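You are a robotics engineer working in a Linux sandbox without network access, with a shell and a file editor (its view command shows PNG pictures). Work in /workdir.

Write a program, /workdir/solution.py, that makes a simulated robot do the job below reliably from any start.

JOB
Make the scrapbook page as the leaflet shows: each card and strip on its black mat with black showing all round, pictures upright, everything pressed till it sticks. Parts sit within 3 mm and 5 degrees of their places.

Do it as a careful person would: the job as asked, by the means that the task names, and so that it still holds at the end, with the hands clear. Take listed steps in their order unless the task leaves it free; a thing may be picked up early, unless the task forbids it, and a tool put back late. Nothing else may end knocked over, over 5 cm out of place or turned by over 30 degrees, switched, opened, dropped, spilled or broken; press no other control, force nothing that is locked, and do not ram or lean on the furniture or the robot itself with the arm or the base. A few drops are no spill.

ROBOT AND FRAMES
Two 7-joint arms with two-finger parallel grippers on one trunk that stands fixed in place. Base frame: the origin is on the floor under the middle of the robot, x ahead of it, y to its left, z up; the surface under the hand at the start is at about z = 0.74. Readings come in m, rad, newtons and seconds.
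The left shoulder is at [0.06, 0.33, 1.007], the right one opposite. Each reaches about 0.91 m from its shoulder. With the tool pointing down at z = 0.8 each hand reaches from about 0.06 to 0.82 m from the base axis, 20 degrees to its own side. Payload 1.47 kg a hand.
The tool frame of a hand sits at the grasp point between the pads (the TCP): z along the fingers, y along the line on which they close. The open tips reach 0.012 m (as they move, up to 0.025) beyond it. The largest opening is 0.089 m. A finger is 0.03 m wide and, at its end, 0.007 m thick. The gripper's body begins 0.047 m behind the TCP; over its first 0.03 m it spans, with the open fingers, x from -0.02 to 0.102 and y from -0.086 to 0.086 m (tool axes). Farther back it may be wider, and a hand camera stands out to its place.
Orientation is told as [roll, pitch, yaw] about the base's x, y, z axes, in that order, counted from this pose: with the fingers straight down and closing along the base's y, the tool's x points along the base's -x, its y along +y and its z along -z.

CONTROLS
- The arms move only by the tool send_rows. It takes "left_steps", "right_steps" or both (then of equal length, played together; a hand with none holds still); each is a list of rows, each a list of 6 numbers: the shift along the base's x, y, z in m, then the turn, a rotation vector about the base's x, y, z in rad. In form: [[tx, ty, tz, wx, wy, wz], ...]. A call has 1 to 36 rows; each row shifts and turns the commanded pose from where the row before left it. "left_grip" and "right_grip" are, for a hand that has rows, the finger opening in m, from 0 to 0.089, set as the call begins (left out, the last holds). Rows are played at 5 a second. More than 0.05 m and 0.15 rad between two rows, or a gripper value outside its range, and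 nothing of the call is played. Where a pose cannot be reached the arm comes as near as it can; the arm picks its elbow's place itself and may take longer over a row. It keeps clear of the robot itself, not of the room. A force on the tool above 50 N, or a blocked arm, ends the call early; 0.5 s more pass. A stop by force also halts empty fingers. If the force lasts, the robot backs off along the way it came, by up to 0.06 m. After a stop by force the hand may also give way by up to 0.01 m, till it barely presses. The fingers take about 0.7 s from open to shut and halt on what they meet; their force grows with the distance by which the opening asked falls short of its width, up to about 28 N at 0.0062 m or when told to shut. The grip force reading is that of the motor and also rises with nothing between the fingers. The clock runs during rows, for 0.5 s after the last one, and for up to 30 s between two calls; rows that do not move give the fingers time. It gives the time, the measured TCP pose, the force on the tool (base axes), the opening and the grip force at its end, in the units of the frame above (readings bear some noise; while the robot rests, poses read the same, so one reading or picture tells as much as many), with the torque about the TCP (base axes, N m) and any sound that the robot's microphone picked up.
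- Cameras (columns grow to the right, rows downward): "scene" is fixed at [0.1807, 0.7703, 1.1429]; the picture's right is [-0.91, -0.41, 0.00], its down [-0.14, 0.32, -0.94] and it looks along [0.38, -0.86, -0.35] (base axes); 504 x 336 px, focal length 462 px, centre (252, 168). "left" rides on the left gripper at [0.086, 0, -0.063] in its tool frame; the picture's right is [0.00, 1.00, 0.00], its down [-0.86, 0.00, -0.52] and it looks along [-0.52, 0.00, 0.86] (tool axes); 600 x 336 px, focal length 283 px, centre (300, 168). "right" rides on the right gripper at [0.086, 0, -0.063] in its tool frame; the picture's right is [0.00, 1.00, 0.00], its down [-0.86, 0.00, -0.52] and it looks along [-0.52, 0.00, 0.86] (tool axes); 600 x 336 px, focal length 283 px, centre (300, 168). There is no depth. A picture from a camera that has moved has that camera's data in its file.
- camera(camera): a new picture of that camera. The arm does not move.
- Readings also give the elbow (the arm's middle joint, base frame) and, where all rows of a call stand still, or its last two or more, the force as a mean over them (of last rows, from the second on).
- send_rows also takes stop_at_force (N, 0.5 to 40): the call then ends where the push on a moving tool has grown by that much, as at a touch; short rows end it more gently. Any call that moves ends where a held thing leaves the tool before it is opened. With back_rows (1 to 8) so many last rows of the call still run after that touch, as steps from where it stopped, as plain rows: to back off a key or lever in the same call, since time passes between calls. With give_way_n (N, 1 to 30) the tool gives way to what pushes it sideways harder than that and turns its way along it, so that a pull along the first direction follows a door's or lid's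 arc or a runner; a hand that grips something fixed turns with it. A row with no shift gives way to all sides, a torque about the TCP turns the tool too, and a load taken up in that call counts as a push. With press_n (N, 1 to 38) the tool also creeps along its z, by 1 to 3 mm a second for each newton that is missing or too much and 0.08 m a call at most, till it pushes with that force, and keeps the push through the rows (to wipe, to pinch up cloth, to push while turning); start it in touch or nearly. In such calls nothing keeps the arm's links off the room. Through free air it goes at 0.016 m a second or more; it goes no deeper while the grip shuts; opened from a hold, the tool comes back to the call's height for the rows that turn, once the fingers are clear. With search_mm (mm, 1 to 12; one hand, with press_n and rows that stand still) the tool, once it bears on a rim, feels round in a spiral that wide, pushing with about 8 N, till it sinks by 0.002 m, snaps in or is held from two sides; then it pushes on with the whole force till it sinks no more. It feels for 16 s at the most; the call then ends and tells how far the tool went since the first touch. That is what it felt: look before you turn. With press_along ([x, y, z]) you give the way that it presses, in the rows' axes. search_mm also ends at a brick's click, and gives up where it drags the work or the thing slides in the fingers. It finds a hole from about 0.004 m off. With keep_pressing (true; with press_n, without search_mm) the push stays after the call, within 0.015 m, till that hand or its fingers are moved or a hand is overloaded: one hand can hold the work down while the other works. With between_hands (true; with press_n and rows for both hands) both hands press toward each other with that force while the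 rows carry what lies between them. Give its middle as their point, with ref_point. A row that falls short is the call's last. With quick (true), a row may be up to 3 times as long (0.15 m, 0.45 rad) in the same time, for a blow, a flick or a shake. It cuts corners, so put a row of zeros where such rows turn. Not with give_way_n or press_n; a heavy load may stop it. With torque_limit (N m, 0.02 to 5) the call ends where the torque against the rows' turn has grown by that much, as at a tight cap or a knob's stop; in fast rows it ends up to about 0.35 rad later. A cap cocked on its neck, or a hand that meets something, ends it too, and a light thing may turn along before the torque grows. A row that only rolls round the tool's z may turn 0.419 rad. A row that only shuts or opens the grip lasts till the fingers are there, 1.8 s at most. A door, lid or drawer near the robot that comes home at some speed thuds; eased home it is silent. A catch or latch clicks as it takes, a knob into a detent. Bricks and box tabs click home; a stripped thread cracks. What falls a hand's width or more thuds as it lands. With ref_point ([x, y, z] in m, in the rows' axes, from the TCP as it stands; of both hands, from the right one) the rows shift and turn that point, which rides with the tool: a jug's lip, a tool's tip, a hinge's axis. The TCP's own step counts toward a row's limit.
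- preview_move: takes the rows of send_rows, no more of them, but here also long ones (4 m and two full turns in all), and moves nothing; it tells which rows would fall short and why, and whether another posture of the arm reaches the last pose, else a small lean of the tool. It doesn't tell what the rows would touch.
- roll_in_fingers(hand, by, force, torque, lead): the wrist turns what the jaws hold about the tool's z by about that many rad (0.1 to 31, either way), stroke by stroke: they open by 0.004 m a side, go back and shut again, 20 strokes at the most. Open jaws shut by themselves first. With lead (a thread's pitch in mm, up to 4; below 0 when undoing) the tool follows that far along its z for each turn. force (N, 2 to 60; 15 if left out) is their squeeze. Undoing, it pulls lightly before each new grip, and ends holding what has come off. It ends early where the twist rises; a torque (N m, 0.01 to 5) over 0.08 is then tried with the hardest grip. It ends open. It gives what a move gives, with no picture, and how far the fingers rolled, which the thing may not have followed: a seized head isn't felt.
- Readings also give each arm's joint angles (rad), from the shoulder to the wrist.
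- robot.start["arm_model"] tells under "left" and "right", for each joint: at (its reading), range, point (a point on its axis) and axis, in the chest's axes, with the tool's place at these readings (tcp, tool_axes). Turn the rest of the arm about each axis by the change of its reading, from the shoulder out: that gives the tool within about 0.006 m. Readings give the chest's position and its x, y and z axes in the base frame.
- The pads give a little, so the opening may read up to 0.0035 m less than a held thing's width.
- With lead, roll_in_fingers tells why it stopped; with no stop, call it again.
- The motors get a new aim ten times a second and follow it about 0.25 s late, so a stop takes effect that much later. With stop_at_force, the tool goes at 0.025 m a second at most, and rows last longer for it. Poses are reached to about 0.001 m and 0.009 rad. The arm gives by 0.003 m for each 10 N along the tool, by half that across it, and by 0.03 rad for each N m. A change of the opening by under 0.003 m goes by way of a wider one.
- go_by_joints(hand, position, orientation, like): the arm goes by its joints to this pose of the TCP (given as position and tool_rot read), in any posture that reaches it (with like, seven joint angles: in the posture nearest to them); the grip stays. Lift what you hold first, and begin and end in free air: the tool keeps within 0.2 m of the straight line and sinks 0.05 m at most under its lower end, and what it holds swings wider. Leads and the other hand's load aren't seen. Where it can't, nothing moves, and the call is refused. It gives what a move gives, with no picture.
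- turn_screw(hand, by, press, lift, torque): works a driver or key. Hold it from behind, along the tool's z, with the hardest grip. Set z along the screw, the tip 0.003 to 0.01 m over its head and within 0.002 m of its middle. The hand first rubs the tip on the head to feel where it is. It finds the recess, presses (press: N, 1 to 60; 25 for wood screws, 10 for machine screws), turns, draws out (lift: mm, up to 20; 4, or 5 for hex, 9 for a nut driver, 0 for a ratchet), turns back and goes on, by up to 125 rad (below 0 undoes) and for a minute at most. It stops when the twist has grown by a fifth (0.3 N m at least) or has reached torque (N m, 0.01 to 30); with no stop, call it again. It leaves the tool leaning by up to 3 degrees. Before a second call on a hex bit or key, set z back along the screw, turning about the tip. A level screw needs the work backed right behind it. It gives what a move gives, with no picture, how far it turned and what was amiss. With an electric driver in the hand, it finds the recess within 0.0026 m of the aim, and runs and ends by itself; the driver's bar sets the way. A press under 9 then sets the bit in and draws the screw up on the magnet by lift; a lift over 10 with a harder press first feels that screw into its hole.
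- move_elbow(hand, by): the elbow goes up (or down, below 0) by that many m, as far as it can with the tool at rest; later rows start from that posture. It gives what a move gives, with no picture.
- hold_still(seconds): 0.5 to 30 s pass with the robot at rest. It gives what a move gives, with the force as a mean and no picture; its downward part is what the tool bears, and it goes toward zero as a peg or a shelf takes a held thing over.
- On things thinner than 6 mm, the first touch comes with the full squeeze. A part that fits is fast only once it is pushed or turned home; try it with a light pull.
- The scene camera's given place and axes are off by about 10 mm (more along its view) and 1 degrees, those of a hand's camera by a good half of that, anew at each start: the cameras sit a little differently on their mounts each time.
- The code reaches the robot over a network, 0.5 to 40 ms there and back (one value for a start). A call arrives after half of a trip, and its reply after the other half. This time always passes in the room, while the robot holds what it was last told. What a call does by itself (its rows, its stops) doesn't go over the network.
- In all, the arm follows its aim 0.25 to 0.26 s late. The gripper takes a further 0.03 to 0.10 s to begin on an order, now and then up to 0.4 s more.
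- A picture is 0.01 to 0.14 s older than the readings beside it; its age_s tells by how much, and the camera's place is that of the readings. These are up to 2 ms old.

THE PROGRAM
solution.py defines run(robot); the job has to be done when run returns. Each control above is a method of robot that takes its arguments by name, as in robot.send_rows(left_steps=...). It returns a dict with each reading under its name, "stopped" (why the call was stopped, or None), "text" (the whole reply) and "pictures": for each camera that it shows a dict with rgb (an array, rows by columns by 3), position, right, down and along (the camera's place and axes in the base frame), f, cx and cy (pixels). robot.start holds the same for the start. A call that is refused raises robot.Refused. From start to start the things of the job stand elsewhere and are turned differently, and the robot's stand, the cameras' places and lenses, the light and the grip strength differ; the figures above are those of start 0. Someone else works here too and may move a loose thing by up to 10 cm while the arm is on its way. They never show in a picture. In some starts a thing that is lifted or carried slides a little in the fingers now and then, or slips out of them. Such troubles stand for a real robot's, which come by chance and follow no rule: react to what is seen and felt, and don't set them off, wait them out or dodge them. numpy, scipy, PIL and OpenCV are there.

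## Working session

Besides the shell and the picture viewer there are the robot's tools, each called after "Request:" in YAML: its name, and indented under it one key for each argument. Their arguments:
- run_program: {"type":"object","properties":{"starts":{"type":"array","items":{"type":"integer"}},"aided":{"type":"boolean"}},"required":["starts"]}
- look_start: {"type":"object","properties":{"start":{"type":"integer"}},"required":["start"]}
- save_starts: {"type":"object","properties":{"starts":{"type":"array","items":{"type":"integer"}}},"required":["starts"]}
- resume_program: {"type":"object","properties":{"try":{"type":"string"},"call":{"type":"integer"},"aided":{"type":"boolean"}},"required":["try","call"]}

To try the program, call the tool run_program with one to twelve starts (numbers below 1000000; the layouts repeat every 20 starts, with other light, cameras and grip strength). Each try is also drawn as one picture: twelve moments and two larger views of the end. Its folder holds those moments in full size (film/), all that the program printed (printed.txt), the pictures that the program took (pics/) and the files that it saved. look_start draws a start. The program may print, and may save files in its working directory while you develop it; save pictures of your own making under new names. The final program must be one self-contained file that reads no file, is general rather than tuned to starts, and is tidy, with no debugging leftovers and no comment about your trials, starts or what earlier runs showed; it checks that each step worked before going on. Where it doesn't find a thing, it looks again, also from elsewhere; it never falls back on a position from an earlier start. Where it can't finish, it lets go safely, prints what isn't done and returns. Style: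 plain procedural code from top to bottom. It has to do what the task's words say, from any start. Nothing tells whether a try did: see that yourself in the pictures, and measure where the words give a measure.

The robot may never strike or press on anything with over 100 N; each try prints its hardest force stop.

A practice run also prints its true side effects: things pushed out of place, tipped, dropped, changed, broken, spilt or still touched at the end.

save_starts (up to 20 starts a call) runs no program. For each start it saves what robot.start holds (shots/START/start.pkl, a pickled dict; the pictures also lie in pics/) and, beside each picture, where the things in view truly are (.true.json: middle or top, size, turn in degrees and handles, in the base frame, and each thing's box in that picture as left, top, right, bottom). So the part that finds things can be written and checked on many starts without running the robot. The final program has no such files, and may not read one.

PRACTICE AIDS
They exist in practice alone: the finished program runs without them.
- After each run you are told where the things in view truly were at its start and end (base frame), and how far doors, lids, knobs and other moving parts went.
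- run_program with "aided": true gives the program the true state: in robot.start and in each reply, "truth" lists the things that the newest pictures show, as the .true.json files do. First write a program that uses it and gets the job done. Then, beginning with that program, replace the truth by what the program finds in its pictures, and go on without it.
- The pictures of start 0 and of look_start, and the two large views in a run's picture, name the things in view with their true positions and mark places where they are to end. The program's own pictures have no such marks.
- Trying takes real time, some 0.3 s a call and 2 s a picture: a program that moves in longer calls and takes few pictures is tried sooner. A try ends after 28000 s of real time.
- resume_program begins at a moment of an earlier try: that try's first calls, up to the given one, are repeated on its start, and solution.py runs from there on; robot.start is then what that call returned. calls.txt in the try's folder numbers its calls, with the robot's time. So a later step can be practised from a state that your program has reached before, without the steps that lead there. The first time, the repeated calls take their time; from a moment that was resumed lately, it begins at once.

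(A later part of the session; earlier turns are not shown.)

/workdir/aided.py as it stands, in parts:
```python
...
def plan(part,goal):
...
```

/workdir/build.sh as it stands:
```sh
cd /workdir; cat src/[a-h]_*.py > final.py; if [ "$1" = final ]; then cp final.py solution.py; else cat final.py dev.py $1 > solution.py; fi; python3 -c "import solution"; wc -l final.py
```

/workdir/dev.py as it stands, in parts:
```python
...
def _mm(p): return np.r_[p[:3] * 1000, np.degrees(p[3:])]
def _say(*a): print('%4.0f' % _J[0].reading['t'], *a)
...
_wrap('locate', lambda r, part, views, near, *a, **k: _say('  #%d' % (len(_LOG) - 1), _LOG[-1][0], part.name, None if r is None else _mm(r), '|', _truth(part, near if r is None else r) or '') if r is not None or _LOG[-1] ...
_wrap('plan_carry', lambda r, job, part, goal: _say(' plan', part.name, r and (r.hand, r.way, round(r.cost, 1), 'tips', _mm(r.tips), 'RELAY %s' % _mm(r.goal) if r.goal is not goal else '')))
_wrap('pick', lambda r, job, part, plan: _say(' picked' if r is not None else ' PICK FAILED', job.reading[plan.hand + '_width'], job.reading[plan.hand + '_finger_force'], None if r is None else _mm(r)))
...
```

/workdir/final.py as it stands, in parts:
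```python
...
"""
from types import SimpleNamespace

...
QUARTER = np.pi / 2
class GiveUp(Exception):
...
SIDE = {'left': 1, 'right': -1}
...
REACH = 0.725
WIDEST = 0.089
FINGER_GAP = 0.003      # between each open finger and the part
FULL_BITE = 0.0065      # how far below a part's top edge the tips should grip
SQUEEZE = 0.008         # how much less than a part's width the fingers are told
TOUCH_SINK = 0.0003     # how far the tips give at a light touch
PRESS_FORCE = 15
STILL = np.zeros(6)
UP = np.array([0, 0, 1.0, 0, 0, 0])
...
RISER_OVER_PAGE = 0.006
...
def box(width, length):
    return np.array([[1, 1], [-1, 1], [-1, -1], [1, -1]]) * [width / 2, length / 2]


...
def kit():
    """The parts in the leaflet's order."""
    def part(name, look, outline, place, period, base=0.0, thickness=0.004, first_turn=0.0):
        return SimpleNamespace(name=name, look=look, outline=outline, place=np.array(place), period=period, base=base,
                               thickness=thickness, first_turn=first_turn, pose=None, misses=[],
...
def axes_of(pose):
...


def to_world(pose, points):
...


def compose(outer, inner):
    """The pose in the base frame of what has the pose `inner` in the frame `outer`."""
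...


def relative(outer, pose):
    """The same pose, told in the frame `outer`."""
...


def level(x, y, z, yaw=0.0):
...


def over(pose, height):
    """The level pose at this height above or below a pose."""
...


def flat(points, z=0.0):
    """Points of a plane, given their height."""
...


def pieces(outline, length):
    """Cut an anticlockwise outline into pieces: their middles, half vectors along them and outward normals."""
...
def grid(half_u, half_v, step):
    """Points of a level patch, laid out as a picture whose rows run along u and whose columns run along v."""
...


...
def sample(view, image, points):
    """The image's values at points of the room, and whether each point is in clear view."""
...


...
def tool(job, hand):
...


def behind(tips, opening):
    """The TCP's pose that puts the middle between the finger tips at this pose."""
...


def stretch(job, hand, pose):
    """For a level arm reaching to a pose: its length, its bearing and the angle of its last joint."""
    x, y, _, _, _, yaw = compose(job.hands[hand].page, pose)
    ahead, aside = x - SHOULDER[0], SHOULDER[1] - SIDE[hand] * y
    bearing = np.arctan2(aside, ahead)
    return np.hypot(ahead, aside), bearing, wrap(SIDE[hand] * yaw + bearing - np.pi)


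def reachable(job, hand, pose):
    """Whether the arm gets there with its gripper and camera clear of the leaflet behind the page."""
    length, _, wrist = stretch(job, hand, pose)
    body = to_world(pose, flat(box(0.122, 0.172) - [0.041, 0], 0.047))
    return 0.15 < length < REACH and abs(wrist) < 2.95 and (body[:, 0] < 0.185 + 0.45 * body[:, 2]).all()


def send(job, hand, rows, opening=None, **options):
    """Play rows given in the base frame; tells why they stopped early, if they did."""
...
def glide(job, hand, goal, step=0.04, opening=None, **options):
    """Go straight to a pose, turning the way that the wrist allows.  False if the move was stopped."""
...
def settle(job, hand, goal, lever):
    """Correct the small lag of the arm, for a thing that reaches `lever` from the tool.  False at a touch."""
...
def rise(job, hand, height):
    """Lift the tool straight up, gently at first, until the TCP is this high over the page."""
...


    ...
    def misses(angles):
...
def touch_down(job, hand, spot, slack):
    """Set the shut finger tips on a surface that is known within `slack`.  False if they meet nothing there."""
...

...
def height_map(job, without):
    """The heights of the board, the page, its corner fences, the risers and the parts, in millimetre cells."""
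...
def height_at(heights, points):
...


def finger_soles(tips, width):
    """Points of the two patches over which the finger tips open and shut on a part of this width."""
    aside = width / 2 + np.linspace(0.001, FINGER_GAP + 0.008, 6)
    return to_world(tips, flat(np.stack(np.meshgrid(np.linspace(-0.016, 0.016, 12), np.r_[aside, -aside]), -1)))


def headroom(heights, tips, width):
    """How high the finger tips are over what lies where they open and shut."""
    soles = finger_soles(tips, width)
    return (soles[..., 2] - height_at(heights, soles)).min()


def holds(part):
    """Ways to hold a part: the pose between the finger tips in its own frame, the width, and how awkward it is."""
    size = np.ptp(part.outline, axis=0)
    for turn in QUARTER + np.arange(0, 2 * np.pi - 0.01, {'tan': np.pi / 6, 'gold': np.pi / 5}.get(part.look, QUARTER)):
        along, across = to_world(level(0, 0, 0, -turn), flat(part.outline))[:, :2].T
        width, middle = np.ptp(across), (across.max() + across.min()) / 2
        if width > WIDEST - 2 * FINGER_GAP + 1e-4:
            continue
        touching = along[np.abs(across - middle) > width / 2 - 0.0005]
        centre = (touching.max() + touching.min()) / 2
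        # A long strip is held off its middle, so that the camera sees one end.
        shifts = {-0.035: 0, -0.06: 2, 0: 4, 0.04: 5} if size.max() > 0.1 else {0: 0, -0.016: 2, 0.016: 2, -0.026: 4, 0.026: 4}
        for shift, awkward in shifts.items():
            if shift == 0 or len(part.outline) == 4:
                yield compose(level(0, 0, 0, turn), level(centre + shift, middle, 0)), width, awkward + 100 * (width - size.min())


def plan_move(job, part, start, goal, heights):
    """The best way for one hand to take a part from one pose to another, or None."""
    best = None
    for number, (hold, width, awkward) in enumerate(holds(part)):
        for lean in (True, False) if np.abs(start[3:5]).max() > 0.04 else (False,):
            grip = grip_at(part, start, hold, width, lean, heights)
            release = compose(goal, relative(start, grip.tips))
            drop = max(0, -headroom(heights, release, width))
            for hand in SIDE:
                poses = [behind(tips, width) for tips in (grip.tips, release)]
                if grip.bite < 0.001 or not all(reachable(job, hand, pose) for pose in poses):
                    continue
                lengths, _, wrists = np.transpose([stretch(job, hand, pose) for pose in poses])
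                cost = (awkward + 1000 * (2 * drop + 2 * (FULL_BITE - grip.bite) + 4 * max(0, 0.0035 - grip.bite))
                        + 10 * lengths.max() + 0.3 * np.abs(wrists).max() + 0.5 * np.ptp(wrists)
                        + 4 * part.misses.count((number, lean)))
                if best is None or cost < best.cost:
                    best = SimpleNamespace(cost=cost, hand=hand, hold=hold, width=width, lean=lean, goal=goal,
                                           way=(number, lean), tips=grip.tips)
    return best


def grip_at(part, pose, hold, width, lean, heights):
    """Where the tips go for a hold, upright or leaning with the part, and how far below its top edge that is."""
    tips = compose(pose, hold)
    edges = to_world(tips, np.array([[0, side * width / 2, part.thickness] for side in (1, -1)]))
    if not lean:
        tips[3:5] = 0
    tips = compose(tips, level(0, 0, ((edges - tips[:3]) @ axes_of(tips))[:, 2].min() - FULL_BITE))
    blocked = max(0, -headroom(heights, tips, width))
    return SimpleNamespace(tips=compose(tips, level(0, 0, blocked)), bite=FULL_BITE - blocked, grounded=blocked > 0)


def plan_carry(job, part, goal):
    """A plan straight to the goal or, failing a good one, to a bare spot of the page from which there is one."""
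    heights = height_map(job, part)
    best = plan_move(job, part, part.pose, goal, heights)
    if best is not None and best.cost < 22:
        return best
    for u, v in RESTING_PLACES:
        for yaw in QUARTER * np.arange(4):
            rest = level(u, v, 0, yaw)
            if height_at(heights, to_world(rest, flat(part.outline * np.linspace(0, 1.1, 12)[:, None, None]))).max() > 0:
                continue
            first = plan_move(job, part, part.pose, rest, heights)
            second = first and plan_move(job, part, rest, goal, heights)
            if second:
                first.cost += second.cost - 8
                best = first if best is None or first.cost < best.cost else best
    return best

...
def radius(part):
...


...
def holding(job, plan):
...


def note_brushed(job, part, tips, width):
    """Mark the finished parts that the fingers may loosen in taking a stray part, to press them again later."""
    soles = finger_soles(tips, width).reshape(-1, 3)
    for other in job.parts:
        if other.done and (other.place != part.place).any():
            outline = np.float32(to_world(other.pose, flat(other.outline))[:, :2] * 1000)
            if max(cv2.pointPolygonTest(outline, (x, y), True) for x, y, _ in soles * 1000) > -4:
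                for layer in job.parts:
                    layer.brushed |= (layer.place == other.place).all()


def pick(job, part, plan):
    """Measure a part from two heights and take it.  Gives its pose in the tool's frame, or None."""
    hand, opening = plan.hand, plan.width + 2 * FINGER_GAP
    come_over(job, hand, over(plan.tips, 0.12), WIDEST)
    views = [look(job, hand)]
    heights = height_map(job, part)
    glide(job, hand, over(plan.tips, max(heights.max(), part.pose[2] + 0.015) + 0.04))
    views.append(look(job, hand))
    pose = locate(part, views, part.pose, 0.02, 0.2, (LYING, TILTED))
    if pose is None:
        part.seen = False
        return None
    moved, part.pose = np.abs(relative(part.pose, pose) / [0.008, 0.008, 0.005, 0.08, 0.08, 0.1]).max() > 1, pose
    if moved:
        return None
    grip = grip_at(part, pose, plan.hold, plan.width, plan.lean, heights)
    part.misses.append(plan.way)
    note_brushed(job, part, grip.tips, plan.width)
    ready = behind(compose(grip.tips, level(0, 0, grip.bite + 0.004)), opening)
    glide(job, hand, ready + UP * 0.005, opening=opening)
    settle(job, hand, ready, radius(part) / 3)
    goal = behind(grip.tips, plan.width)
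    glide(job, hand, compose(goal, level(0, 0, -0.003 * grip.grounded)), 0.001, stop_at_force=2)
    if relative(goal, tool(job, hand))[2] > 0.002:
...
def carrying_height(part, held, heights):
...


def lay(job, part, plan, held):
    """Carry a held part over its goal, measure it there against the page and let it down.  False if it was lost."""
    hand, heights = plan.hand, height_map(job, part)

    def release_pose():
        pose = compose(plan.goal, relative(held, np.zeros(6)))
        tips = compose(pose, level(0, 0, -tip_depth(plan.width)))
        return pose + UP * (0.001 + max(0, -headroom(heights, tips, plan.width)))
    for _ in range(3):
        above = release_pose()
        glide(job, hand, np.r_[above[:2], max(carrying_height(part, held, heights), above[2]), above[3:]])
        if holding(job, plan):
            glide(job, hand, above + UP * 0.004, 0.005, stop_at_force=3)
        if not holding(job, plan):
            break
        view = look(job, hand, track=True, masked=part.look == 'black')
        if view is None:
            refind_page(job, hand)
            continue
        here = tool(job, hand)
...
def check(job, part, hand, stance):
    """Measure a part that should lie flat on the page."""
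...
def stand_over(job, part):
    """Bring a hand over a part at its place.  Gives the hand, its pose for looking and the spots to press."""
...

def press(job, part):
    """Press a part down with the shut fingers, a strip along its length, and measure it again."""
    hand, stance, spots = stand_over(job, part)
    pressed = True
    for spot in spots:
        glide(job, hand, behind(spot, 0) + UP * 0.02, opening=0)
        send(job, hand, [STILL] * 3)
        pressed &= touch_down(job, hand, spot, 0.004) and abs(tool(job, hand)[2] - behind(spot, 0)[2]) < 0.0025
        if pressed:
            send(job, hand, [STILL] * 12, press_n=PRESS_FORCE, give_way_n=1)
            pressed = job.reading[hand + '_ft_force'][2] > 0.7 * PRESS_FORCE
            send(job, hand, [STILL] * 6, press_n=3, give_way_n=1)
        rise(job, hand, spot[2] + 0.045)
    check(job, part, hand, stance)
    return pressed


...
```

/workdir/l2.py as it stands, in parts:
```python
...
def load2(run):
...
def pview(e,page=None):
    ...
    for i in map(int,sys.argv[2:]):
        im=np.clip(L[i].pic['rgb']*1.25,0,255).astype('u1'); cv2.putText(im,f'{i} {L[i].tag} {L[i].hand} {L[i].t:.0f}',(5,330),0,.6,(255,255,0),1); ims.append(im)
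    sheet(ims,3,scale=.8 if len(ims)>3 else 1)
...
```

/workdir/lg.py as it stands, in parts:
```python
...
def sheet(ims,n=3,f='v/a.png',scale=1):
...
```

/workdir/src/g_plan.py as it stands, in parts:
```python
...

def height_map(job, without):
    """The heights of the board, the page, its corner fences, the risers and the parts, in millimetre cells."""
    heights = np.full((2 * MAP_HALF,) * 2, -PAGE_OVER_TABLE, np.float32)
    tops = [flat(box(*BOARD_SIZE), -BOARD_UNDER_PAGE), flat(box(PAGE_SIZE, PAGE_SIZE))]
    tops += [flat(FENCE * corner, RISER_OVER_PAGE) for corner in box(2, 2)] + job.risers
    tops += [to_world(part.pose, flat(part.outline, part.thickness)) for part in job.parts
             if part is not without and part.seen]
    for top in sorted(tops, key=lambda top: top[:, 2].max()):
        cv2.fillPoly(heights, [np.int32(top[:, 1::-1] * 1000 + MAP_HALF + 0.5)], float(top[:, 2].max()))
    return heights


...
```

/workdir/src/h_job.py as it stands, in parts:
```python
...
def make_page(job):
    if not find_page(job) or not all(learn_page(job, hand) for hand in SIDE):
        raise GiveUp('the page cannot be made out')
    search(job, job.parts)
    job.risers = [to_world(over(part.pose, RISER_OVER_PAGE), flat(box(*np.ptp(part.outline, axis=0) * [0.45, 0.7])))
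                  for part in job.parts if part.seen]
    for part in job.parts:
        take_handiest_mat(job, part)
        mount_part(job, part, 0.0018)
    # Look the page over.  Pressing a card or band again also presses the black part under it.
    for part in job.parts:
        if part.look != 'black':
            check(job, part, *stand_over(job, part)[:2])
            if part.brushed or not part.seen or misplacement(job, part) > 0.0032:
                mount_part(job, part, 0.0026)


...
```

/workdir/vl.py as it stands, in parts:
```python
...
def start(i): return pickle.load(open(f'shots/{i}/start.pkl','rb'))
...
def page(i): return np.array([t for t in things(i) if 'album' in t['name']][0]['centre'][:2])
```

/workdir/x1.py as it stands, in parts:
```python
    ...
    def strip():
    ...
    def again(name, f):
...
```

```bash
cd /workdir; cp -r src src_v1; python3 - <<'EOF'
import re
def sub(f,a,b,n=1):
    s=open(f).read(); assert s.count(a)>=1,(f,a); open(f,'w').write(s.replace(a,b) if n==0 else s.replace(a,b,n))
sub('src/a_head.py',"WIDEST = 0.089\n","WRIST_OVER_TCP = 0.247\nWIDEST = 0.089\nCORNER_TILT = 0.5       # how far the hand leans to reach into a gap with the corners of its fingers\n")
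sub('src/f_arms.py','''    """For a level arm reaching to a pose: its length, its bearing and the angle of its last joint."""
    x, y, _, _, _, yaw = compose(job.hands[hand].page, pose)
''','''    """For an arm reaching to a pose: its length to the wrist, its bearing and the angle of its last joint."""
    x, y, _, _, _, yaw = compose(job.hands[hand].page, compose(pose, UP * WRIST_OVER_TCP))
''')
sub('src/f_arms.py','''clear of the leaflet behind the page."""''','''clear of the work and of the leaflet behind it."""''')
sub('src/f_arms.py','''    return 0.15 < length < REACH and abs(wrist) < 2.95 and (body[:, 0] < 0.185 + 0.45 * body[:, 2]).all()''',
'''    clear = (body[:, 2] > 0.025) & (body[:, 0] < 0.185 + 0.45 * body[:, 2])
    return 0.15 < length < REACH and abs(wrist) < 2.95 and clear.all()''')
s=open('src/g_plan.py').read()
a=s.index('def finger_soles'); b=s.index('def headroom')
s=s[:a]+'''def finger_soles(tips, width):
    """Points of the soles and front edges of the finger tips, as they open and shut on a part of this width."""
    aside = width / 2 + np.linspace(0.001, FINGER_GAP + 0.008, 6)
    profile = [(x, 0) for x in np.linspace(-0.016, 0.016, 17)] + [(0.016, z) for z in (0.004, 0.008, 0.012)]
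    return to_world(tips, np.array([(x, y, z) for x, z in profile for y in np.r_[aside, -aside]]))


'''+s[b:]
a=s.index('def plan_move'); b=s.index('def plan_carry')
s=s[:a]+'''def grip_at(part, pose, hold, heights):
    """Where the tips go for a hold, the way out from there, and how far below the part's top edge they are."""
    frame = compose(pose, hold.pose)
    edges = to_world(frame, np.array([[0, side * hold.width / 2, part.thickness] for side in (1, -1)]))
    if not hold.leans:
        frame[3:5] = 0
    out = np.r_[axes_of(frame)[:, 2], 0, 0, 0]
    frame = frame + out * (((edges - frame[:3]) @ out[:3]).min() - FULL_BITE)
    if hold.cornered:
        frame = compose(compose(frame, np.array([0.002, 0, 0, 0, CORNER_TILT, 0])), level(-0.015, 0, 0))
    blocked = max(0, -headroom(heights, frame, hold.width))
    return SimpleNamespace(tips=frame + out * blocked, out=out, bite=FULL_BITE - blocked, grounded=blocked > 0)


def plan_move(job, part, start, goal, heights):
    """The best way for one hand to take a part from one pose to another, or None."""
    best = None
    for number, hold in enumerate(holds(part)):
        if hold.leans and np.abs(start[3:5]).max() < 0.04:
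            continue
        grip = grip_at(part, start, hold, heights)
        release = compose(goal, relative(start, grip.tips))
        drop = max(0, -headroom(heights, release, hold.width))
        poses = [behind(tips, hold.width) for tips in (grip.tips, release)]
        for hand in SIDE:
            if grip.bite < 0.001 or not all(reachable(job, hand, pose) for pose in poses):
                continue
            lengths, _, wrists = np.transpose([stretch(job, hand, pose) for pose in poses])
            cost = (hold.awkward + 1000 * (2 * drop + 2 * (FULL_BITE - grip.bite) + 4 * max(0, 0.0035 - grip.bite))
                    + 10 * lengths.max() + 0.3 * np.abs(wrists).max() + 0.5 * np.ptp(wrists)
                    + 4 * part.misses.count(number))
            if best is None or cost < best.cost:
                best = SimpleNamespace(cost=cost, hand=hand, hold=hold, width=hold.width, number=number, goal=goal,
                                       tips=grip.tips)
    return best


'''+s[b:]
a=s.index('def holds'); b=s.index('def grip_at')
s=s[:a]+'''def holds(part):
    """Ways to hold a part: upright or leaning with it, by the whole tips or by their corners.

    Each has the pose between the finger tips in the part's frame, the width there, and how awkward it is.
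    """
    size = np.ptp(part.outline, axis=0)
    # Shifts along the gripped edges and their awkwardness.  A strip is held so that the camera sees one end.
    shifts = {0: 0}
    if size.max() > 0.1:
        shifts = {-0.035: 0, -0.06: 2, 0: 4, 0.04: 5}
    elif len(part.outline) == 4:
        shifts = {0: 0, -0.016: 2, 0.016: 2, -0.026: 4, 0.026: 4}
    step = {'tan': np.pi / 6, 'gold': np.pi / 5}.get(part.look, QUARTER)
    for turn in QUARTER + np.arange(0, 2 * np.pi - 0.01, step):
        along, across = to_world(level(0, 0, 0, -turn), flat(part.outline))[:, :2].T
        width, middle = np.ptp(across), (across.max() + across.min()) / 2
        if width > WIDEST - 2 * FINGER_GAP + 1e-4:
            continue
        touching = along[np.abs(across - middle) > width / 2 - 0.0005]
        for shift, leans, cornered in product(shifts, (False, True), (False, True)):
            pose = compose(level(0, 0, 0, turn), level((touching.max() + touching.min()) / 2 + shift, middle, 0))
            yield SimpleNamespace(pose=pose, width=width, leans=leans, cornered=cornered,
                                  awkward=shifts[shift] + 100 * (width - size.min()) + 7 * cornered)


'''+s[b:]
open('src/g_plan.py','w').write(s)
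sub('src/a_head.py',"from types import","from itertools import product\nfrom types import")
sub('src/h_job.py',"    soles = finger_soles(tips, width).reshape(-1, 3)\n","    soles = finger_soles(tips, width)\n")
s=open('src/h_job.py').read()
a=s.index("    grip = grip_at(part, pose, plan.hold"); b=s.index('def lay(')
s=s[:a]+'''    grip = grip_at(part, pose, plan.hold, heights)
    part.misses.append(plan.number)
    note_brushed(job, part, grip.tips, plan.width)
    if not straddle(job, part, plan, grip):
        return None
    send(job, hand, [STILL] * 4, plan.width - SQUEEZE)
    held = relative(tool(job, hand), pose)
    held[1] = relative(plan.hold.pose, np.zeros(6))[1]
    if holding(job, plan):
        lowest = to_world(pose, flat(part.outline))[:, 2].min()
        rise(job, hand, tool(job, hand)[2] - lowest + heights.max() + CARRY_CLEARANCE)
    part.seen = False
    return held if holding(job, plan) else None


'''+s[b:]
a=s.index("def pick(")
s=s[:a]+'''def straddle(job, part, plan, grip):
    """Let the open fingers down on both sides of a part.  False if they do not get there."""
    hand, opening = plan.hand, plan.width + 2 * FINGER_GAP
    ready, goal = behind(grip.tips + grip.out * (grip.bite + 0.004), opening), behind(grip.tips, plan.width)
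    glide(job, hand, ready + UP * 0.008, opening=opening)
    settle(job, hand, ready, radius(part) / 3)
    if np.linalg.norm(tool(job, hand)[:2] - ready[:2]) > FINGER_GAP:
        return False
    for enough in (0.0008, 0.002):
        glide(job, hand, goal - grip.out * 0.003 * grip.grounded, 0.001, stop_at_force=2)
        if (tool(job, hand) - goal) @ grip.out < enough:
            return True
    return False


'''+s[a:]
s=s.replace("""        glide(job, hand, np.r_[above[:2], max(carrying_height(part, held, heights), above[2]), above[3:]])
""","""        glide(job, hand, above + UP * (heights.max() + CARRY_CLEARANCE - plan.goal[2]))
""")
s=s.replace('''def press(job, part):
    """Press a part down with the shut fingers, a strip along its length, and measure it again."""
    hand, stance, spots = stand_over(job, part)
    pressed = True
    for spot in spots:
        glide(job, hand, behind(spot, 0) + UP * 0.02, opening=0)
        send(job, hand, [STILL] * 3)
        pressed &= touch_down(job, hand, spot, 0.004) and abs(tool(job, hand)[2] - behind(spot, 0)[2]) < 0.0025
        if pressed:
            send(job, hand, [STILL] * 12, press_n=PRESS_FORCE, give_way_n=1)
            pressed = job.reading[hand + '_ft_force'][2] > 0.7 * PRESS_FORCE
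            send(job, hand, [STILL] * 6, press_n=3, give_way_n=1)
        rise(job, hand, spot[2] + 0.045)
    check(job, part, hand, stance)
    return pressed
''','''def press_spot(job, hand, spot, spread=0):
    """Press on a spot with the shut fingers, and then spread them there if asked.  False if it bore no push."""
    glide(job, hand, behind(spot, 0) + UP * 0.02, opening=0)
    send(job, hand, [STILL] * 3)
    pressed = touch_down(job, hand, spot, 0.004) and abs(tool(job, hand)[2] - behind(spot, 0)[2]) < 0.0025
    if pressed or spread:
        send(job, hand, [STILL] * 12, press_n=PRESS_FORCE, give_way_n=1)
        pressed = job.reading[hand + '_ft_force'][2] > 0.7 * PRESS_FORCE
        if spread:
            send(job, hand, [STILL] * 5, spread)
        send(job, hand, [STILL] * 6, press_n=3, give_way_n=1)
    rise(job, hand, spot[2] + 0.045)
    return pressed


def press(job, part):
    """Press a part down, a strip along its length, and measure it again.  False if that has to be repeated."""
    hand, stance, spots = stand_over(job, part)
    pressed = all(press_spot(job, hand, spot) for spot in spots)
    check(job, part, hand, stance)
    for spread in (0.012, 0.024):
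        if not part.seen:
            # It may cling to a finger tip: put it back, and rub the tips off it.
            press_spot(job, hand, spots[-1], spread)
            check(job, part, hand, stance)
            pressed = False
    return pressed
''')
open('src/h_job.py','w').write(s)
sub('src/a_head.py',"PRESS_FORCE = 15\n","CARRY_CLEARANCE = 0.014\nPRESS_FORCE = 15\n")
sub('dev.py',"(r.hand, r.way, round(r.cost, 1), 'tips', _mm(r.tips), 'RELAY %s' % _mm(r.goal) if r.goal is not goal else '')","'%s %d%s%s cost %.1f tips %s %s' % (r.hand, r.number, ' LEAN' * r.hold.leans, ' CORNER' * r.hold.cornered, r.cost, _mm(r.tips), 'RELAY %s' % _mm(r.goal) if r.goal is not goal else '')")
EOF
sh build.sh
cat > mc.py <<'EOF'
"""Monte Carlo: parts dropped along their way; how often is there a plan?"""
import sys,time
from final import *
from scipy.optimize import linprog
np.set_printoptions(precision=1,suppress=True,linewidth=170)
def mm(p): return np.r_[p[:3]*1000,np.degrees(p[3:])]
START={0:(115,-332,0),1:(5,-332,0),2:(-105,-332,0),3:(40,374,90),4:(40,245,90),5:(115,-218,0),6:(5,-218,0),7:(-105,-218,0),8:(40,306,90),9:(40,190,90),10:(-120,345,0),11:(-120,275,0),12:(-120,205,0)}
PS=[(.58,-.06),(.38,-.11),(.53,.04),(.58,.04),(.53,-.01),(.53,-.06),(.58,.09),(.38,.09),(.43,.04),(.53,.09),(.48,-.06),(.38,.04),(.48,-.01),(.48,.09),(.58,-.01)]
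def scene(k,P):
    job=SimpleNamespace(hands={h:SimpleNamespace(page=level(*P,.748)) for h in SIDE},parts=kit(),risers=[])
    for i,p in enumerate(job.parts):
        u,v,y=START[i]; p.pose=level(u/1e3,v/1e3,.006,np.radians(y)); p.seen=True
    job.risers=[to_world(over(p.pose,RISER_OVER_PAGE),flat(box(*np.ptp(p.outline,axis=0)*[.45,.7]))) for p in job.parts]
    for p in job.parts[:k]: p.pose=level(*p.place,p.base); p.done=True
    return job
def rest(part,H,pose):
    pts=np.concatenate([pieces(part.outline*s,.002)[0] for s in np.linspace(.1,1,10)]); w=to_world(pose,pts); h=height_at(H,w)
    r=linprog([1,0,0],A_ub=-np.c_[np.ones(len(pts)),pts[:,:2]],b_ub=-h,bounds=[(None,None),(-.8,.8),(-.8,.8)]).x
    return np.r_[pose[:2],r[0],np.arctan(r[2]),-np.arctan(r[1]),pose[5]]
if __name__=='__main__':
  rng=np.random.default_rng(0)
  for k in map(int,sys.argv[2:]):
    out=[];t0=time.time()
    for n in range(int(sys.argv[1])):
        P=PS[rng.integers(len(PS))]; job=scene(k,P); part=job.parts[k]; f=rng.random(); goal=level(*part.place,part.base)
        pose=part.pose*(1-f)+goal*f+np.r_[rng.normal(size=2)*.008,0,0,0,rng.normal()*.15]
        part.pose=rest(part,height_map(job,part),pose); plan=plan_carry(job,part,goal)
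        bite=plan and grip_at(part,part.pose,plan.hold,height_map(job,part)).bite*1e3
        out.append((bite or 0,plan and plan.hold.cornered,plan and plan.goal is not goal))
        if not bite or bite<2.5: print('  ',part.name,P,mm(part.pose),plan and '%.1f %.1f %s %s'%(bite,plan.cost,plan.hold.cornered,plan.hold.leans))
    b=np.array([o[0] for o in out]); print(part.name,'none',(b==0).sum(),'<2.5',(b<2.5).sum(),'corner',sum(bool(o[1]) for o in out),'relay',sum(bool(o[2]) for o in out),'of',len(b),'%.1f s each'%((time.time()-t0)/len(b)))
EOF
python3 mc.py 30 0 2 3 4 5 7 8 9 10 11 12
```

```text
1087 final.py
left mat none 0 <2.5 0 corner 0 relay 0 of 30 0.6 s each
   right mat (0.38, 0.09) [ -83.4 -314.9    4.3   -0.6   11.5   -3.3] 2.2 18.7 False True
right mat none 0 <2.5 1 corner 0 relay 0 of 30 0.6 s each
broad black strip none 0 <2.5 0 corner 0 relay 0 of 30 0.2 s each
thin black strip none 0 <2.5 0 corner 0 relay 0 of 30 0.3 s each
beach print none 0 <2.5 0 corner 0 relay 0 of 30 0.6 s each
hills print none 0 <2.5 0 corner 1 relay 0 of 30 0.7 s each
   grey band (0.48, 0.09) [ 40.6 292.8   4.2   0.  -19.3  89.1] None
grey band none 1 <2.5 1 corner 0 relay 0 of 30 0.3 s each
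   orange strip (0.58, 0.04) [ 38.8 168.4   2.3  -1.6   7.5  90.1] None
orange strip none 1 <2.5 1 corner 0 relay 0 of 30 0.4 s each
   aeroplane (0.48, -0.01) [57.7 30.1  4.7 13.4 -6.2  2.9] 2.4 27.9 True True
   aeroplane (0.38, -0.11) [ 56.4  24.1   4.7  13.4  -6.2 -10.5] 1.7 28.0 True True
   aeroplane (0.38, -0.11) [ 60.6  29.6   3.7  10.2 -14.   -3.8] 2.1 25.5 True True
   aeroplane (0.58, 0.04) [-98.9 319.1  -2.   -0.    0.   -7.1] None
aeroplane none 1 <2.5 4 corner 10 relay 7 of 30 1.0 s each
compass none 0 <2.5 0 corner 13 relay 0 of 30 0.3 s each
star none 0 <2.5 0 corner 2 relay 0 of 30 0.3 s each
```

```bash
cd /workdir; python3 - <<'EOF'
from l2 import *
from PIL import Image
L=load2('032_start3'); L8=load2('032_start8')
ims=[]
for e,c,h in ((L[76],(0,.27),(.17,.13)),(L[80],(0,-.27),(.17,.13)),(L8[74],(-.12,.275),(.17,.13))):
    v=pview(e); g=grid(*h,.0005)+[*c,.006]; im=sample(v,v.rgb,g)[0].copy(); im=np.clip(im*1.5,0,255).astype('u1')
    import mc
    for r in mc.scene(0,(.5,0)).risers:
        px=(r[:,1::-1]-[c[1]-h[1],c[0]-h[0]])/.0005; cv2.polylines(im,[np.int32(px)],True,(0,255,255),1)
    ims.append(im)
Image.fromarray(np.hstack(ims)).save('v/a.png')
EOF
```

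```text
(no output)
```

View /workdir/v/a.png

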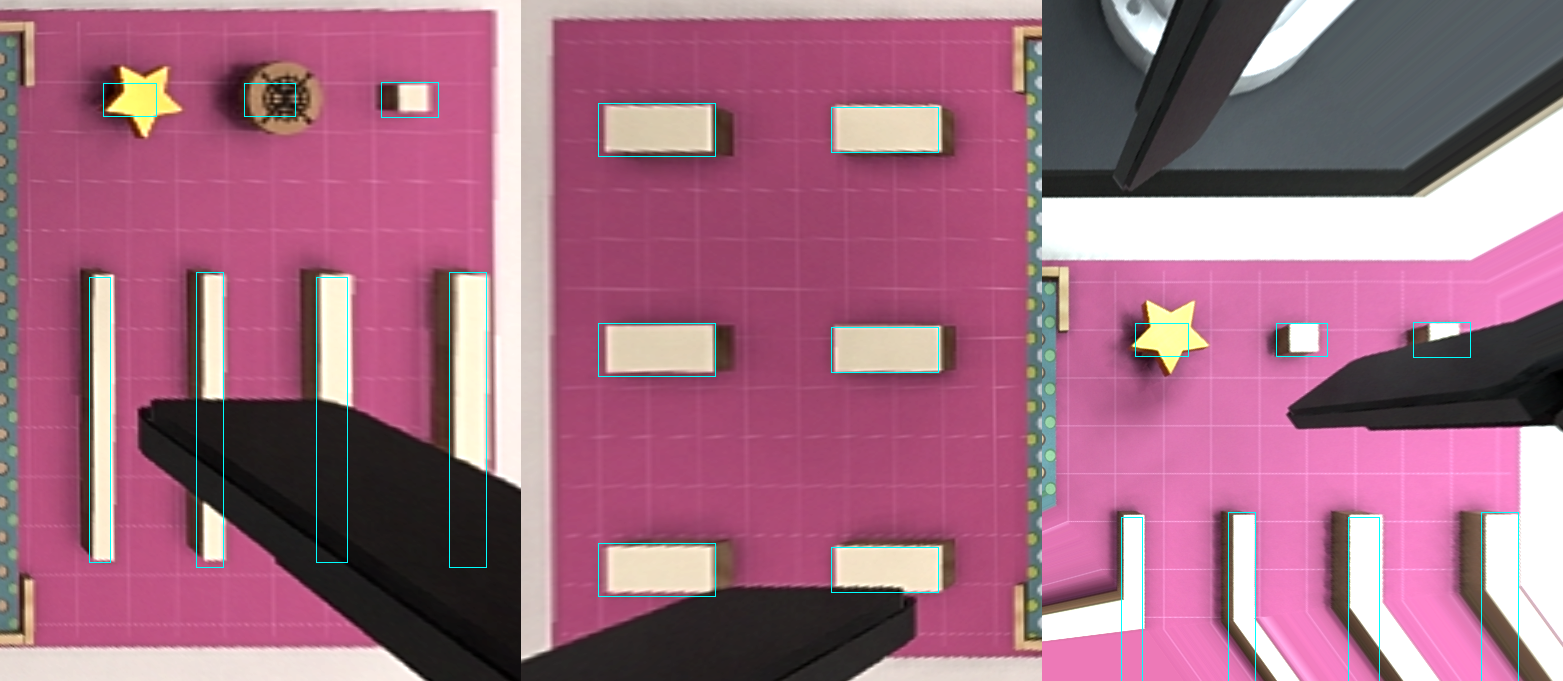

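```bash
cd /workdir; python3 - <<'EOF'
def sub(f,a,b,n=1):
    s=open(f).read(); assert s.count(a)>=1,(f,a); open(f,'w').write(s.replace(a,b) if n==0 else s.replace(a,b,n))
sub('src/g_plan.py',"shifts = {-0.035: 0, -0.06: 2, 0: 4, 0.04: 5}","shifts = {-0.035: 0, -0.06: 2, 0: 4, 0.04: 5, -0.09: 7}")
sub('src/g_plan.py',"for shift, leans, cornered in product(shifts, (False, True), (False, True)):","for shift, leans, cornered in product(shifts, (1, 0.5, 0), (False, True)):")
sub('src/g_plan.py',"""    if not hold.leans:
        frame[3:5] = 0
""","""    frame[3:5] *= hold.leans
""")
sub('src/g_plan.py','def height_map(','''def riser_under(part):
    """The top of the block on which a part waits at the start."""
    size = np.ptp(part.outline, axis=0) * ([0.45, 0.7] if len(part.outline) == 4 else 0.42)
    return to_world(over(part.pose, RISER_OVER_PAGE), flat(box(*size)))


def height_map(''')
sub('src/h_job.py',"""[to_world(over(part.pose, RISER_OVER_PAGE), flat(box(*np.ptp(part.outline, axis=0) * [0.45, 0.7])))
                  for part in job.parts if part.seen]""","[riser_under(part) for part in job.parts if part.seen]")
sub('mc.py',"[to_world(over(p.pose,RISER_OVER_PAGE),flat(box(*np.ptp(p.outline,axis=0)*[.45,.7]))) for p in job.parts]","[riser_under(p) for p in job.parts]")
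sub('dev.py',"' LEAN' * r.hold.leans","' LEAN%s' % r.hold.leans if r.hold.leans else ''")
EOF
sh build.sh; python3 mc.py 60 3 4 8 9 > m1.txt & python3 mc.py 80 10 > m2.txt; wait; cat m1.txt m2.txt
cat > xdrop.py <<'EOF'

_rng = np.random.default_rng(); _dropped = {}; _lay0 = lay; _P = 0.75
def lay(job, part, plan, held):
    if _dropped.get(part.name, 0) < 1 and _rng.random() < _P:
        _dropped[part.name] = _dropped.get(part.name, 0) + 1
        hand = plan.hand; here = tool(job, hand); goal = compose(plan.goal, relative(held, np.zeros(6))) + UP * (height_map(job, part).max() + CARRY_CLEARANCE - plan.goal[2])
        _, bearing, wrist = np.subtract(stretch(job, hand, goal), stretch(job, hand, here))
        d = goal - here; d[5] = SIDE[hand] * (wrist - bearing); f = _rng.uniform(-.05, 1.05); f = min(max(f, 0), 1)
        glide(job, hand, here + f * d)
        f2 = min(1, f + .04 / (np.linalg.norm(d[:2]) + 1e-3))
        glide(job, hand, here + f2 * d, .012, opening=plan.width + .004)
        send(job, hand, [STILL] * 3, plan.width - SQUEEZE)
        _say(' DROP', part.name, 'at %.2f' % f, job.reading[hand + '_width'])
        part.pose = compose(tool(job, hand), held)
        return False
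    return _lay0(job, part, plan, held)
EOF
sh build.sh xdrop.py
```

```text
1091 final.py
   broad black strip (0.58, -0.01) [-46.1  96.8   6.3  -0.5 -15.   21.6] 2.2 19.9 False 1
   broad black strip (0.58, -0.06) [ 23.1 348.    2.4  -0.  -11.9  89.5] None
broad black strip none 1 <2.5 2 corner 0 relay 0 of 60 0.5 s each
thin black strip none 0 <2.5 0 corner 0 relay 0 of 60 0.5 s each
   grey band (0.38, 0.09) [ 28.  270.7   2.2  -0.   13.5  87.7] 1.4 25.3 False 1
grey band none 0 <2.5 1 corner 0 relay 0 of 60 0.5 s each
   orange strip (0.48, 0.09) [ 45.7 180.5   4.1   0.4 -25.2  89.1] 2.1 29.6 False 0.5
   orange strip (0.58, 0.09) [ 53.6 127.8   6.2  -0.   28.2  65.5] 1.8 25.5 False 1
orange strip none 0 <2.5 2 corner 0 relay 0 of 60 0.7 s each
   aeroplane (0.58, -0.01) [54.4  5.3  4.8 13.5  6.1 -2.7] 2.3 26.3 True 1
   aeroplane (0.48, -0.01) [51.1 21.8  5.  14.2  8.2 -1.8] 2.4 25.0 True 1
   aeroplane (0.48, 0.09) [ 64.7 -16.8   4.7  13.2 -17.9   5.6] 2.2 32.6 True 0.5
   aeroplane (0.53, -0.06) [ 63.6  17.1   4.3  12.  -16.4  -4.1] 1.8 28.7 True 1
aeroplane none 0 <2.5 4 corner 33 relay 18 of 80 1.1 s each
1091 final.py
```

Request:
run_program:
  starts: [1,6,10,3]
  aided: true

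```text
start 1: the program ran to its end; ended at 1028 s after 587 calls; force stops 0; side effects: none; picture: runs/037_start1/film.png
truly, at the start (base frame, m): thin black strip middle [0.42, 0.135, 0.756], turned 0.0 degrees; orange pattern strip middle [0.42, 0.08, 0.756], turned 0.0 degrees; small black mat middle [0.495, -0.442, 0.756], turned -90.0 degrees; small beach print middle [0.495, -0.328, 0.756], turned -90.0 degrees; small black mat middle [0.385, -0.442, 0.756], turned -90.0 degrees; motto card middle [0.385, -0.328, 0.756], turned -90.0 degrees; small black mat middle [0.275, -0.442, 0.756], turned -90.0 degrees; small hills print middle [0.275, -0.328, 0.756], turned -90.0 degrees; broad black strip middle [0.42, 0.264, 0.756], turned 0.0 degrees; grey marbled band middle [0.42, 0.196, 0.756], turned 0.0 degrees; gold chipboard star middle [0.262, 0.095, 0.757], turned -90.0 degrees; brown chipboard compass middle [0.26, 0.165, 0.756], turned -90.0 degrees; red chipboard aeroplane middle [0.26, 0.235, 0.757], turned -90.0 degrees; polka-dot album page middle [0.38, -0.11, 0.747], turned -90.0 degrees; pink project board middle [0.38, -0.11, 0.747], turned -90.0 degrees; scrapbook page leaflet middle [0.712, -0.187, 0.873], turned -88.0 degrees
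truly, at the end (base frame, m): thin black strip middle [0.42, 0.135, 0.756], turned 0.0 degrees; orange pattern strip middle [0.42, 0.08, 0.756], turned 0.0 degrees; small black mat middle [0.39, -0.015, 0.75], turned -90.0 degrees; small beach print middle [0.495, -0.328, 0.756], turned -90.0 degrees; small black mat middle [0.39, -0.11, 0.75], turned -90.0 degrees; motto card middle [0.385, -0.328, 0.756], turned -90.0 degrees; small black mat middle [0.39, -0.203, 0.75], turned -90.0 degrees; small hills print middle [0.275, -0.328, 0.756], turned -90.0 degrees; broad black strip middle [0.349, 0.052, 0.759], turned -52.0 degrees; grey marbled band middle [0.42, 0.196, 0.756], turned 0.0 degrees; gold chipboard star middle [0.262, 0.095, 0.757], turned -90.0 degrees; brown chipboard compass middle [0.26, 0.165, 0.756], turned -90.0 degrees; red chipboard aeroplane middle [0.26, 0.235, 0.757], turned -90.0 degrees
Not done: broad black strip, thin black strip, beach print, motto card, hills print, grey band, orange strip, aeroplane, compass, star

start 6: the program ran to its end; ended at 519 s after 301 calls; force stops 0; side effects: none; picture: runs/037_start6/film.png
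truly, at the start (base frame, m): thin black strip middle [0.57, 0.185, 0.756], turned 0.0 degrees; orange pattern strip middle [0.57, 0.13, 0.756], turned 0.0 degrees; small black mat middle [0.645, -0.392, 0.756], turned -90.0 degrees; small beach print middle [0.645, -0.278, 0.756], turned -90.0 degrees; small black mat middle [0.535, -0.392, 0.756], turned -90.0 degrees; motto card middle [0.535, -0.278, 0.756], turned -90.0 degrees; small black mat middle [0.425, -0.392, 0.756], turned -90.0 degrees; small hills print middle [0.425, -0.278, 0.756], turned -90.0 degrees; broad black strip middle [0.57, 0.314, 0.756], turned 0.0 degrees; grey marbled band middle [0.57, 0.246, 0.756], turned 0.0 degrees; gold chipboard star middle [0.412, 0.145, 0.757], turned -90.0 degrees; brown chipboard compass middle [0.41, 0.215, 0.756], turned -90.0 degrees; red chipboard aeroplane middle [0.41, 0.285, 0.757], turned -90.0 degrees; polka-dot album page middle [0.53, -0.06, 0.747], turned -90.0 degrees; pink project board middle [0.53, -0.06, 0.747], turned -90.0 degrees
truly, at the end (base frame, m): thin black strip middle [0.57, 0.185, 0.756], turned 0.0 degrees; orange pattern strip middle [0.57, 0.13, 0.756], turned 0.0 degrees; small black mat middle [0.539, -0.153, 0.75], turned -90.0 degrees; small beach print middle [0.645, -0.278, 0.756], turned -90.0 degrees; small black mat middle [0.54, -0.059, 0.75], turned -90.0 degrees; motto card middle [0.535, -0.278, 0.756], turned -90.0 degrees; small black mat middle [0.54, 0.033, 0.75], turned -90.0 degrees; small hills print middle [0.425, -0.278, 0.756], turned -90.0 degrees; broad black strip middle [0.492, 0.081, 0.758], turned -58.0 degrees; grey marbled band middle [0.57, 0.246, 0.756], turned 0.0 degrees; gold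 chipboard star middle [0.412, 0.145, 0.757], turned -90.0 degrees; brown chipboard compass middle [0.41, 0.215, 0.756], turned -90.0 degrees; red chipboard aeroplane middle [0.41, 0.285, 0.757], turned -90.0 degrees
Not done: broad black strip, thin black strip, beach print, motto card, hills print, grey band, orange strip, aeroplane, compass, star

start 10: the program ran to its end; ended at 1851 s after 1332 calls; force stops 0; side effects: none; picture: runs/037_start10/film.png
truly, at the start (base frame, m): thin black strip middle [0.57, 0.335, 0.756], turned 0.0 degrees; orange pattern strip middle [0.57, 0.28, 0.756], turned 0.0 degrees; small black mat middle [0.645, -0.242, 0.756], turned -90.0 degrees; small beach print middle [0.645, -0.128, 0.756], turned -90.0 degrees; small black mat middle [0.535, -0.242, 0.756], turned -90.0 degrees; motto card middle [0.535, -0.128, 0.756], turned -90.0 degrees; small black mat middle [0.425, -0.242, 0.756], turned -90.0 degrees; small hills print middle [0.425, -0.128, 0.756], turned -90.0 degrees; broad black strip middle [0.57, 0.464, 0.756], turned 0.0 degrees; grey marbled band middle [0.57, 0.396, 0.756], turned 0.0 degrees; gold chipboard star middle [0.412, 0.295, 0.757], turned -90.0 degrees; brown chipboard compass middle [0.41, 0.365, 0.756], turned -90.0 degrees; red chipboard aeroplane middle [0.41, 0.435, 0.757], turned -90.0 degrees; polka-dot album page middle [0.53, 0.09, 0.747], turned -90.0 degrees; pink project board middle [0.53, 0.09, 0.747], turned -90.0 degrees
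truly, at the end (base frame, m): thin black strip middle [0.617, 0.09, 0.75], turned -90.0 degrees; orange pattern strip middle [0.617, 0.09, 0.754], turned -90.0 degrees; small black mat middle [0.541, -0.005, 0.75], turned -90.0 degrees; small beach print middle [0.541, 0.183, 0.754], turned -89.0 degrees; small black mat middle [0.541, 0.089, 0.75], turned -89.0 degrees; motto card middle [0.541, 0.089, 0.754], turned -90.0 degrees; small black mat middle [0.541, 0.183, 0.75], turned -89.0 degrees; small hills print middle [0.541, -0.004, 0.754], turned -90.0 degrees; broad black strip middle [0.461, 0.091, 0.75], turned -90.0 degrees; grey marbled band middle [0.461, 0.09, 0.754], turned -90.0 degrees; gold chipboard star middle [0.409, -0.021, 0.75], turned -89.0 degrees; brown chipboard compass middle [0.408, 0.199, 0.75], turned -90.0 degrees; red chipboard aeroplane middle [0.657, -0.024, 0.75], turned -90.0 degrees
The page is finished.

start 3: the program ran to its end; ended at 1605 s after 1171 calls; force stops 0; side effects: none; picture: runs/037_start3/film.png
truly, at the start (base frame, m): thin black strip middle [0.62, 0.285, 0.756], turned 0.0 degrees; orange pattern strip middle [0.62, 0.23, 0.756], turned 0.0 degrees; small black mat middle [0.695, -0.292, 0.756], turned -90.0 degrees; small beach print middle [0.695, -0.178, 0.756], turned -90.0 degrees; small black mat middle [0.585, -0.292, 0.756], turned -90.0 degrees; motto card middle [0.585, -0.178, 0.756], turned -90.0 degrees; small black mat middle [0.475, -0.292, 0.756], turned -90.0 degrees; small hills print middle [0.475, -0.178, 0.756], turned -90.0 degrees; broad black strip middle [0.62, 0.414, 0.756], turned 0.0 degrees; grey marbled band middle [0.62, 0.346, 0.756],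 turned 0.0 degrees; gold chipboard star middle [0.462, 0.245, 0.757], turned -90.0 degrees; brown chipboard compass middle [0.46, 0.315, 0.756], turned -90.0 degrees; red chipboard aeroplane middle [0.46, 0.385, 0.757], turned -90.0 degrees; polka-dot album page middle [0.58, 0.04, 0.747], turned -90.0 degrees; pink project board middle [0.58, 0.04, 0.747], turned -90.0 degrees
truly, at the end (base frame, m): thin black strip middle [0.666, 0.04, 0.75], turned -90.0 degrees; orange pattern strip middle [0.666, 0.041, 0.754], turned -90.0 degrees; small black mat middle [0.591, -0.053, 0.75], turned -90.0 degrees; small beach print middle [0.59, 0.133, 0.754], turned -90.0 degrees; small black mat middle [0.59, 0.039, 0.75], turned -90.0 degrees; motto card middle [0.591, 0.04, 0.754], turned -90.0 degrees; small black mat middle [0.59, 0.133, 0.75], turned -90.0 degrees; small hills print middle [0.592, -0.054, 0.754], turned -90.0 degrees; broad black strip middle [0.511, 0.04, 0.75], turned -90.0 degrees; grey marbled band middle [0.51, 0.039, 0.754], turned -90.0 degrees; gold chipboard star middle [0.459, -0.071, 0.754], turned -90.0 degrees; brown chipboard compass middle [0.454, -0.07, 0.75], turned -87.0 degrees; red chipboard aeroplane middle [0.708, -0.074, 0.75], turned -90.0 degrees
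Not done: star
```

```bash
cd /workdir; cat > sd.py <<'EOF'
"""per part: one line of events"""
import sys,glob,re
for r in sys.argv[1:]:
  for d in sorted(glob.glob(f'/workdir/runs/{r}*')):
    L=open(d+'/out.txt').read().split('\n'); print('=====',d.split('/')[-1]); ev=[]; t0=None
    for l in L:
        w=l.split()
        if len(w)<2: continue
        if w[1]=='plan':
            t0=t0 or w[0]; ev.append('plan'+('None' if 'None' in l else '')+('C' if 'CORNER' in l else '')+('L' if 'LEAN' in l else '')+('R' if 'RELAY' in l else ''))
        elif w[1]=='DROP': ev.append('drop'+w[-2])
        elif w[1]=='MOVE': ev.append('move')
        elif 'FAILED' in l: ev.append('FAIL')
        elif w[1] in('LOST','STOP','SOUND','TRAVEL','PAGE'): ev.append(w[1])
        elif w[1]=='refind' and w[2]=='False': ev.append('NOREFIND')
        elif w[1]=='check': ev.append(w[-1] if 'True' in l else 'UNSEEN')
        elif w[1][0]=='#' and 'None' in l: ev.append(w[1]+'none')
        elif w[1]=='==': print(t0,' '.join(l.split('[')[0].split()[3:])[:9],':',*ev); ev=[]; t0=None
        elif w[1]=='learn' and 'False' in l: ev.append('NOLEARN')
    print(t0,'end:',*ev,'|',*[l[:100] for l in L[-3:] if l and not l[:4].strip().isdigit()])
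EOF
python3 sd.py 037
```

```text
===== 037_start1
132 left mat : plan drop0.43 planL 0.5 0.5
228 middle ma : plan drop0.16 plan FAIL planL 0.4 0.4
328 right mat : plan drop0.80 planL 0.7 0.5
416 end: plan drop0.59 planL #51none FAIL plan #55none FAIL plan #59none FAIL plan #63none FAIL plan #67none FAIL plan #71none FAIL plan #75none FAIL plan #79none FAIL plan #83none FAIL plan #87none FAIL plan #91none FAIL plan #95none FAIL plan #99none FAIL plan #103none FAIL plan #107none FAIL | Stopped: the broad black strip will not stay in its place Not done: broad black strip, thin black strip, beach print, motto card, hills print, grey band, oran
===== 037_start10
133 left mat : plan 1.1 1.0
180 middle ma : plan 0.9 1.0
230 right mat : plan drop1.00 plan 0.4 0.4
322 broad bla : plan drop0.40 plan 1.5 1.6
456 thin blac : plan drop0.92 plan 0.8 0.8
582 beach pri : plan 0.6 0.7
644 motto car : plan drop0.94 plan 0.9 0.9
733 hills pri : plan PAGE NOREFIND PAGE NOREFIND PAGE NOREFIND #76none #77none UNSEEN planL drop0.56 plan 0.9 1.0
923 grey band : plan drop0.12 plan 1.3 1.8
1055 orange st : plan drop0.00 plan 1.0 1.0
1182 aeroplane : plan drop0.79 planCLR 269.5 plan 0.9 5.0 plan 1.1 0.9
1397 compass : plan 8.8 plan drop0.16 plan 0.8 0.7
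1518 star : plan drop0.76 plan 0.2 0.8
None motto car : 0.6 0.9 0.9
1689 grey band : #150none 0.9 1.8 3.2 plan 1.1 1.1
None orange st : 1.4 1.1
None end: 1.0 0.5 0.8 | The page is finished.
===== 037_start3
133 left mat : plan drop0.00 plan 0.9 0.9
228 middle ma : plan drop1.00 plan 1.3 1.2
321 right mat : plan drop0.35 planCLR 165.9 plan 1.1 0.9
468 broad bla : plan drop0.01 plan 1.9 1.9
598 thin blac : plan drop0.32 plan 1.9 1.9
727 beach pri : plan drop0.76 plan 0.8 0.8
822 motto car : plan 0.9 1.8
874 hills pri : plan drop0.75 plan #82none 0.5 #84none 1.2
971 grey band : plan drop0.77 plan FAIL planL 1.5 1.5
1112 orange st : plan drop0.00 plan 1.2 1.2
1234 aeroplane : planC 0.3 0.5
1300 compass : plan drop0.88 plan 0.8 0.9
1384 end: plan drop0.31 plan 3.6 plan 2.1 2.2 2.2 2.0 2.0 1.9 2.0 2.0 2.0 2.0 2.1 2.0 2.0 2.0 | Stopped: the star will not stay in its place Not done: star
===== 037_start6
136 left mat : plan drop0.94 plan 0.8 0.8
235 middle ma : plan 0.7 0.6
289 right mat : plan 0.4 0.3
342 end: plan drop0.64 | Stopped: the broad black strip is nowhere to be seen Not done: broad black strip, thin black strip, beach print, motto card, hills print, grey band, oran
```

```bash
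cd /workdir; grep -A6 "DROP broad" runs/037_start1/out.txt | cut -c1-160;  grep -A6 "DROP broad" runs/037_start6/out.txt | cut -c1-160; grep -A14 "DROP star" runs/037_start3/out.txt | grep -v settle | cut -c1-160; python3 - <<'EOF'
from l2 import *
A=load2('037_start1'); B=load2('037_start6')
print([(i,e.tag) for i,e in enumerate(B)][-16:])
ims=[]
for L,i in ((A,49),(A,50),(A,51),(B,len(B)-13),(B,len(B)-12),(B,len(B)-11)):
    im=np.clip(L[i].pic['rgb']*1.8,0,255).astype('u1'); cv2.putText(im,f'{i} {L[i].tag} {L[i].hand}',(5,330),0,.6,(255,255,0),1); ims.append(im)
sheet(ims,3,scale=.8)
EOF
```

```text
 444  DROP broad black strip at 0.59 0.0341
 451  refind True [ 380.8 -110.   747.8    0.     0.     0.2]
 524   #49 search broad black strip [-28.9 157.5  13.2   2.5  -0.1  37.3] | [-31. 162.   9.  38.] tilt 3
 524  plan broad black strip right 30 LEAN1 cost 10.5 tips [-50.2 185.4  12.2   0.1   2.5 -52.7] 
 538   #51 pick broad black strip None | [-31. 162.   9.  38.] tilt 3
 538  PICK FAILED 0.0888 0.0 None
 544  refind True [ 379.8 -110.4  748.     0.     0.    -0.2]
 373  DROP broad black strip at 0.64 0.0341
 380  refind True [530.1 -58.8 748.1   0.    0.   -0. ]
Stopped: the broad black strip is nowhere to be seen
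Not done: broad black strip, thin black strip, beach print, motto card, hills print, grey band, orange strip, aeroplane, compass, star
1405  DROP star at 0.31 0.028
1413  refind True [581.1  40.8 748.    0.    0.   -0.1]
1419   #123 search star [-122.6  107.4    4.2    0.     0.    -1.7] | [-122.9  107.1    3.5   -2. ]
1419  plan star left 10 cost 9.0 tips [-124.2  106.3    4.     0.     0.   124.3] 
1426   #125 pick star [-123.2  107.6    3.2   -0.     0.    -1.8] | [-122.9  107.1    3.5   -2. ]
1437  picked 0.0357 27.1 [   0.4   -1.9  -22.4   -0.1   -0.2 -126. ]
1442   #126 lay star [-124.  -108.9    6.7   -0.2    0.2    0.5] | [-122.9 -111.     7.5    1. ]
1447  laid [-123.9 -110.1    0.1] tip z 1.4 [0.0, 0.3, 0.5]
1452   #127 check star [-126.5 -110.7    0.     0.     0.    -1.8] | [-123.9 -112.9    3.5   -2. ]
1452  check star True off 3.6
1452  plan star right 22 cost 7.9 tips [-126.  -112.5   -0.     0.     0.  -163.8] 
1465   #129 pick star [-125.2 -112.9    3.8    0.     0.    -1.7] | [-123.9 -112.9    3.5   -2. ]
[(30, 'pick'), (31, 'pick'), (32, 'refind_page'), (33, 'search'), (34, 'search'), (35, 'search'), (36, 'search'), (37, 'search'), (38, 'search'), (39, 'search'), (40, 'search'), (41, 'search'), (42, 'search'), (43, 'search'), (44, 'search'), (45, 'search')]
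```

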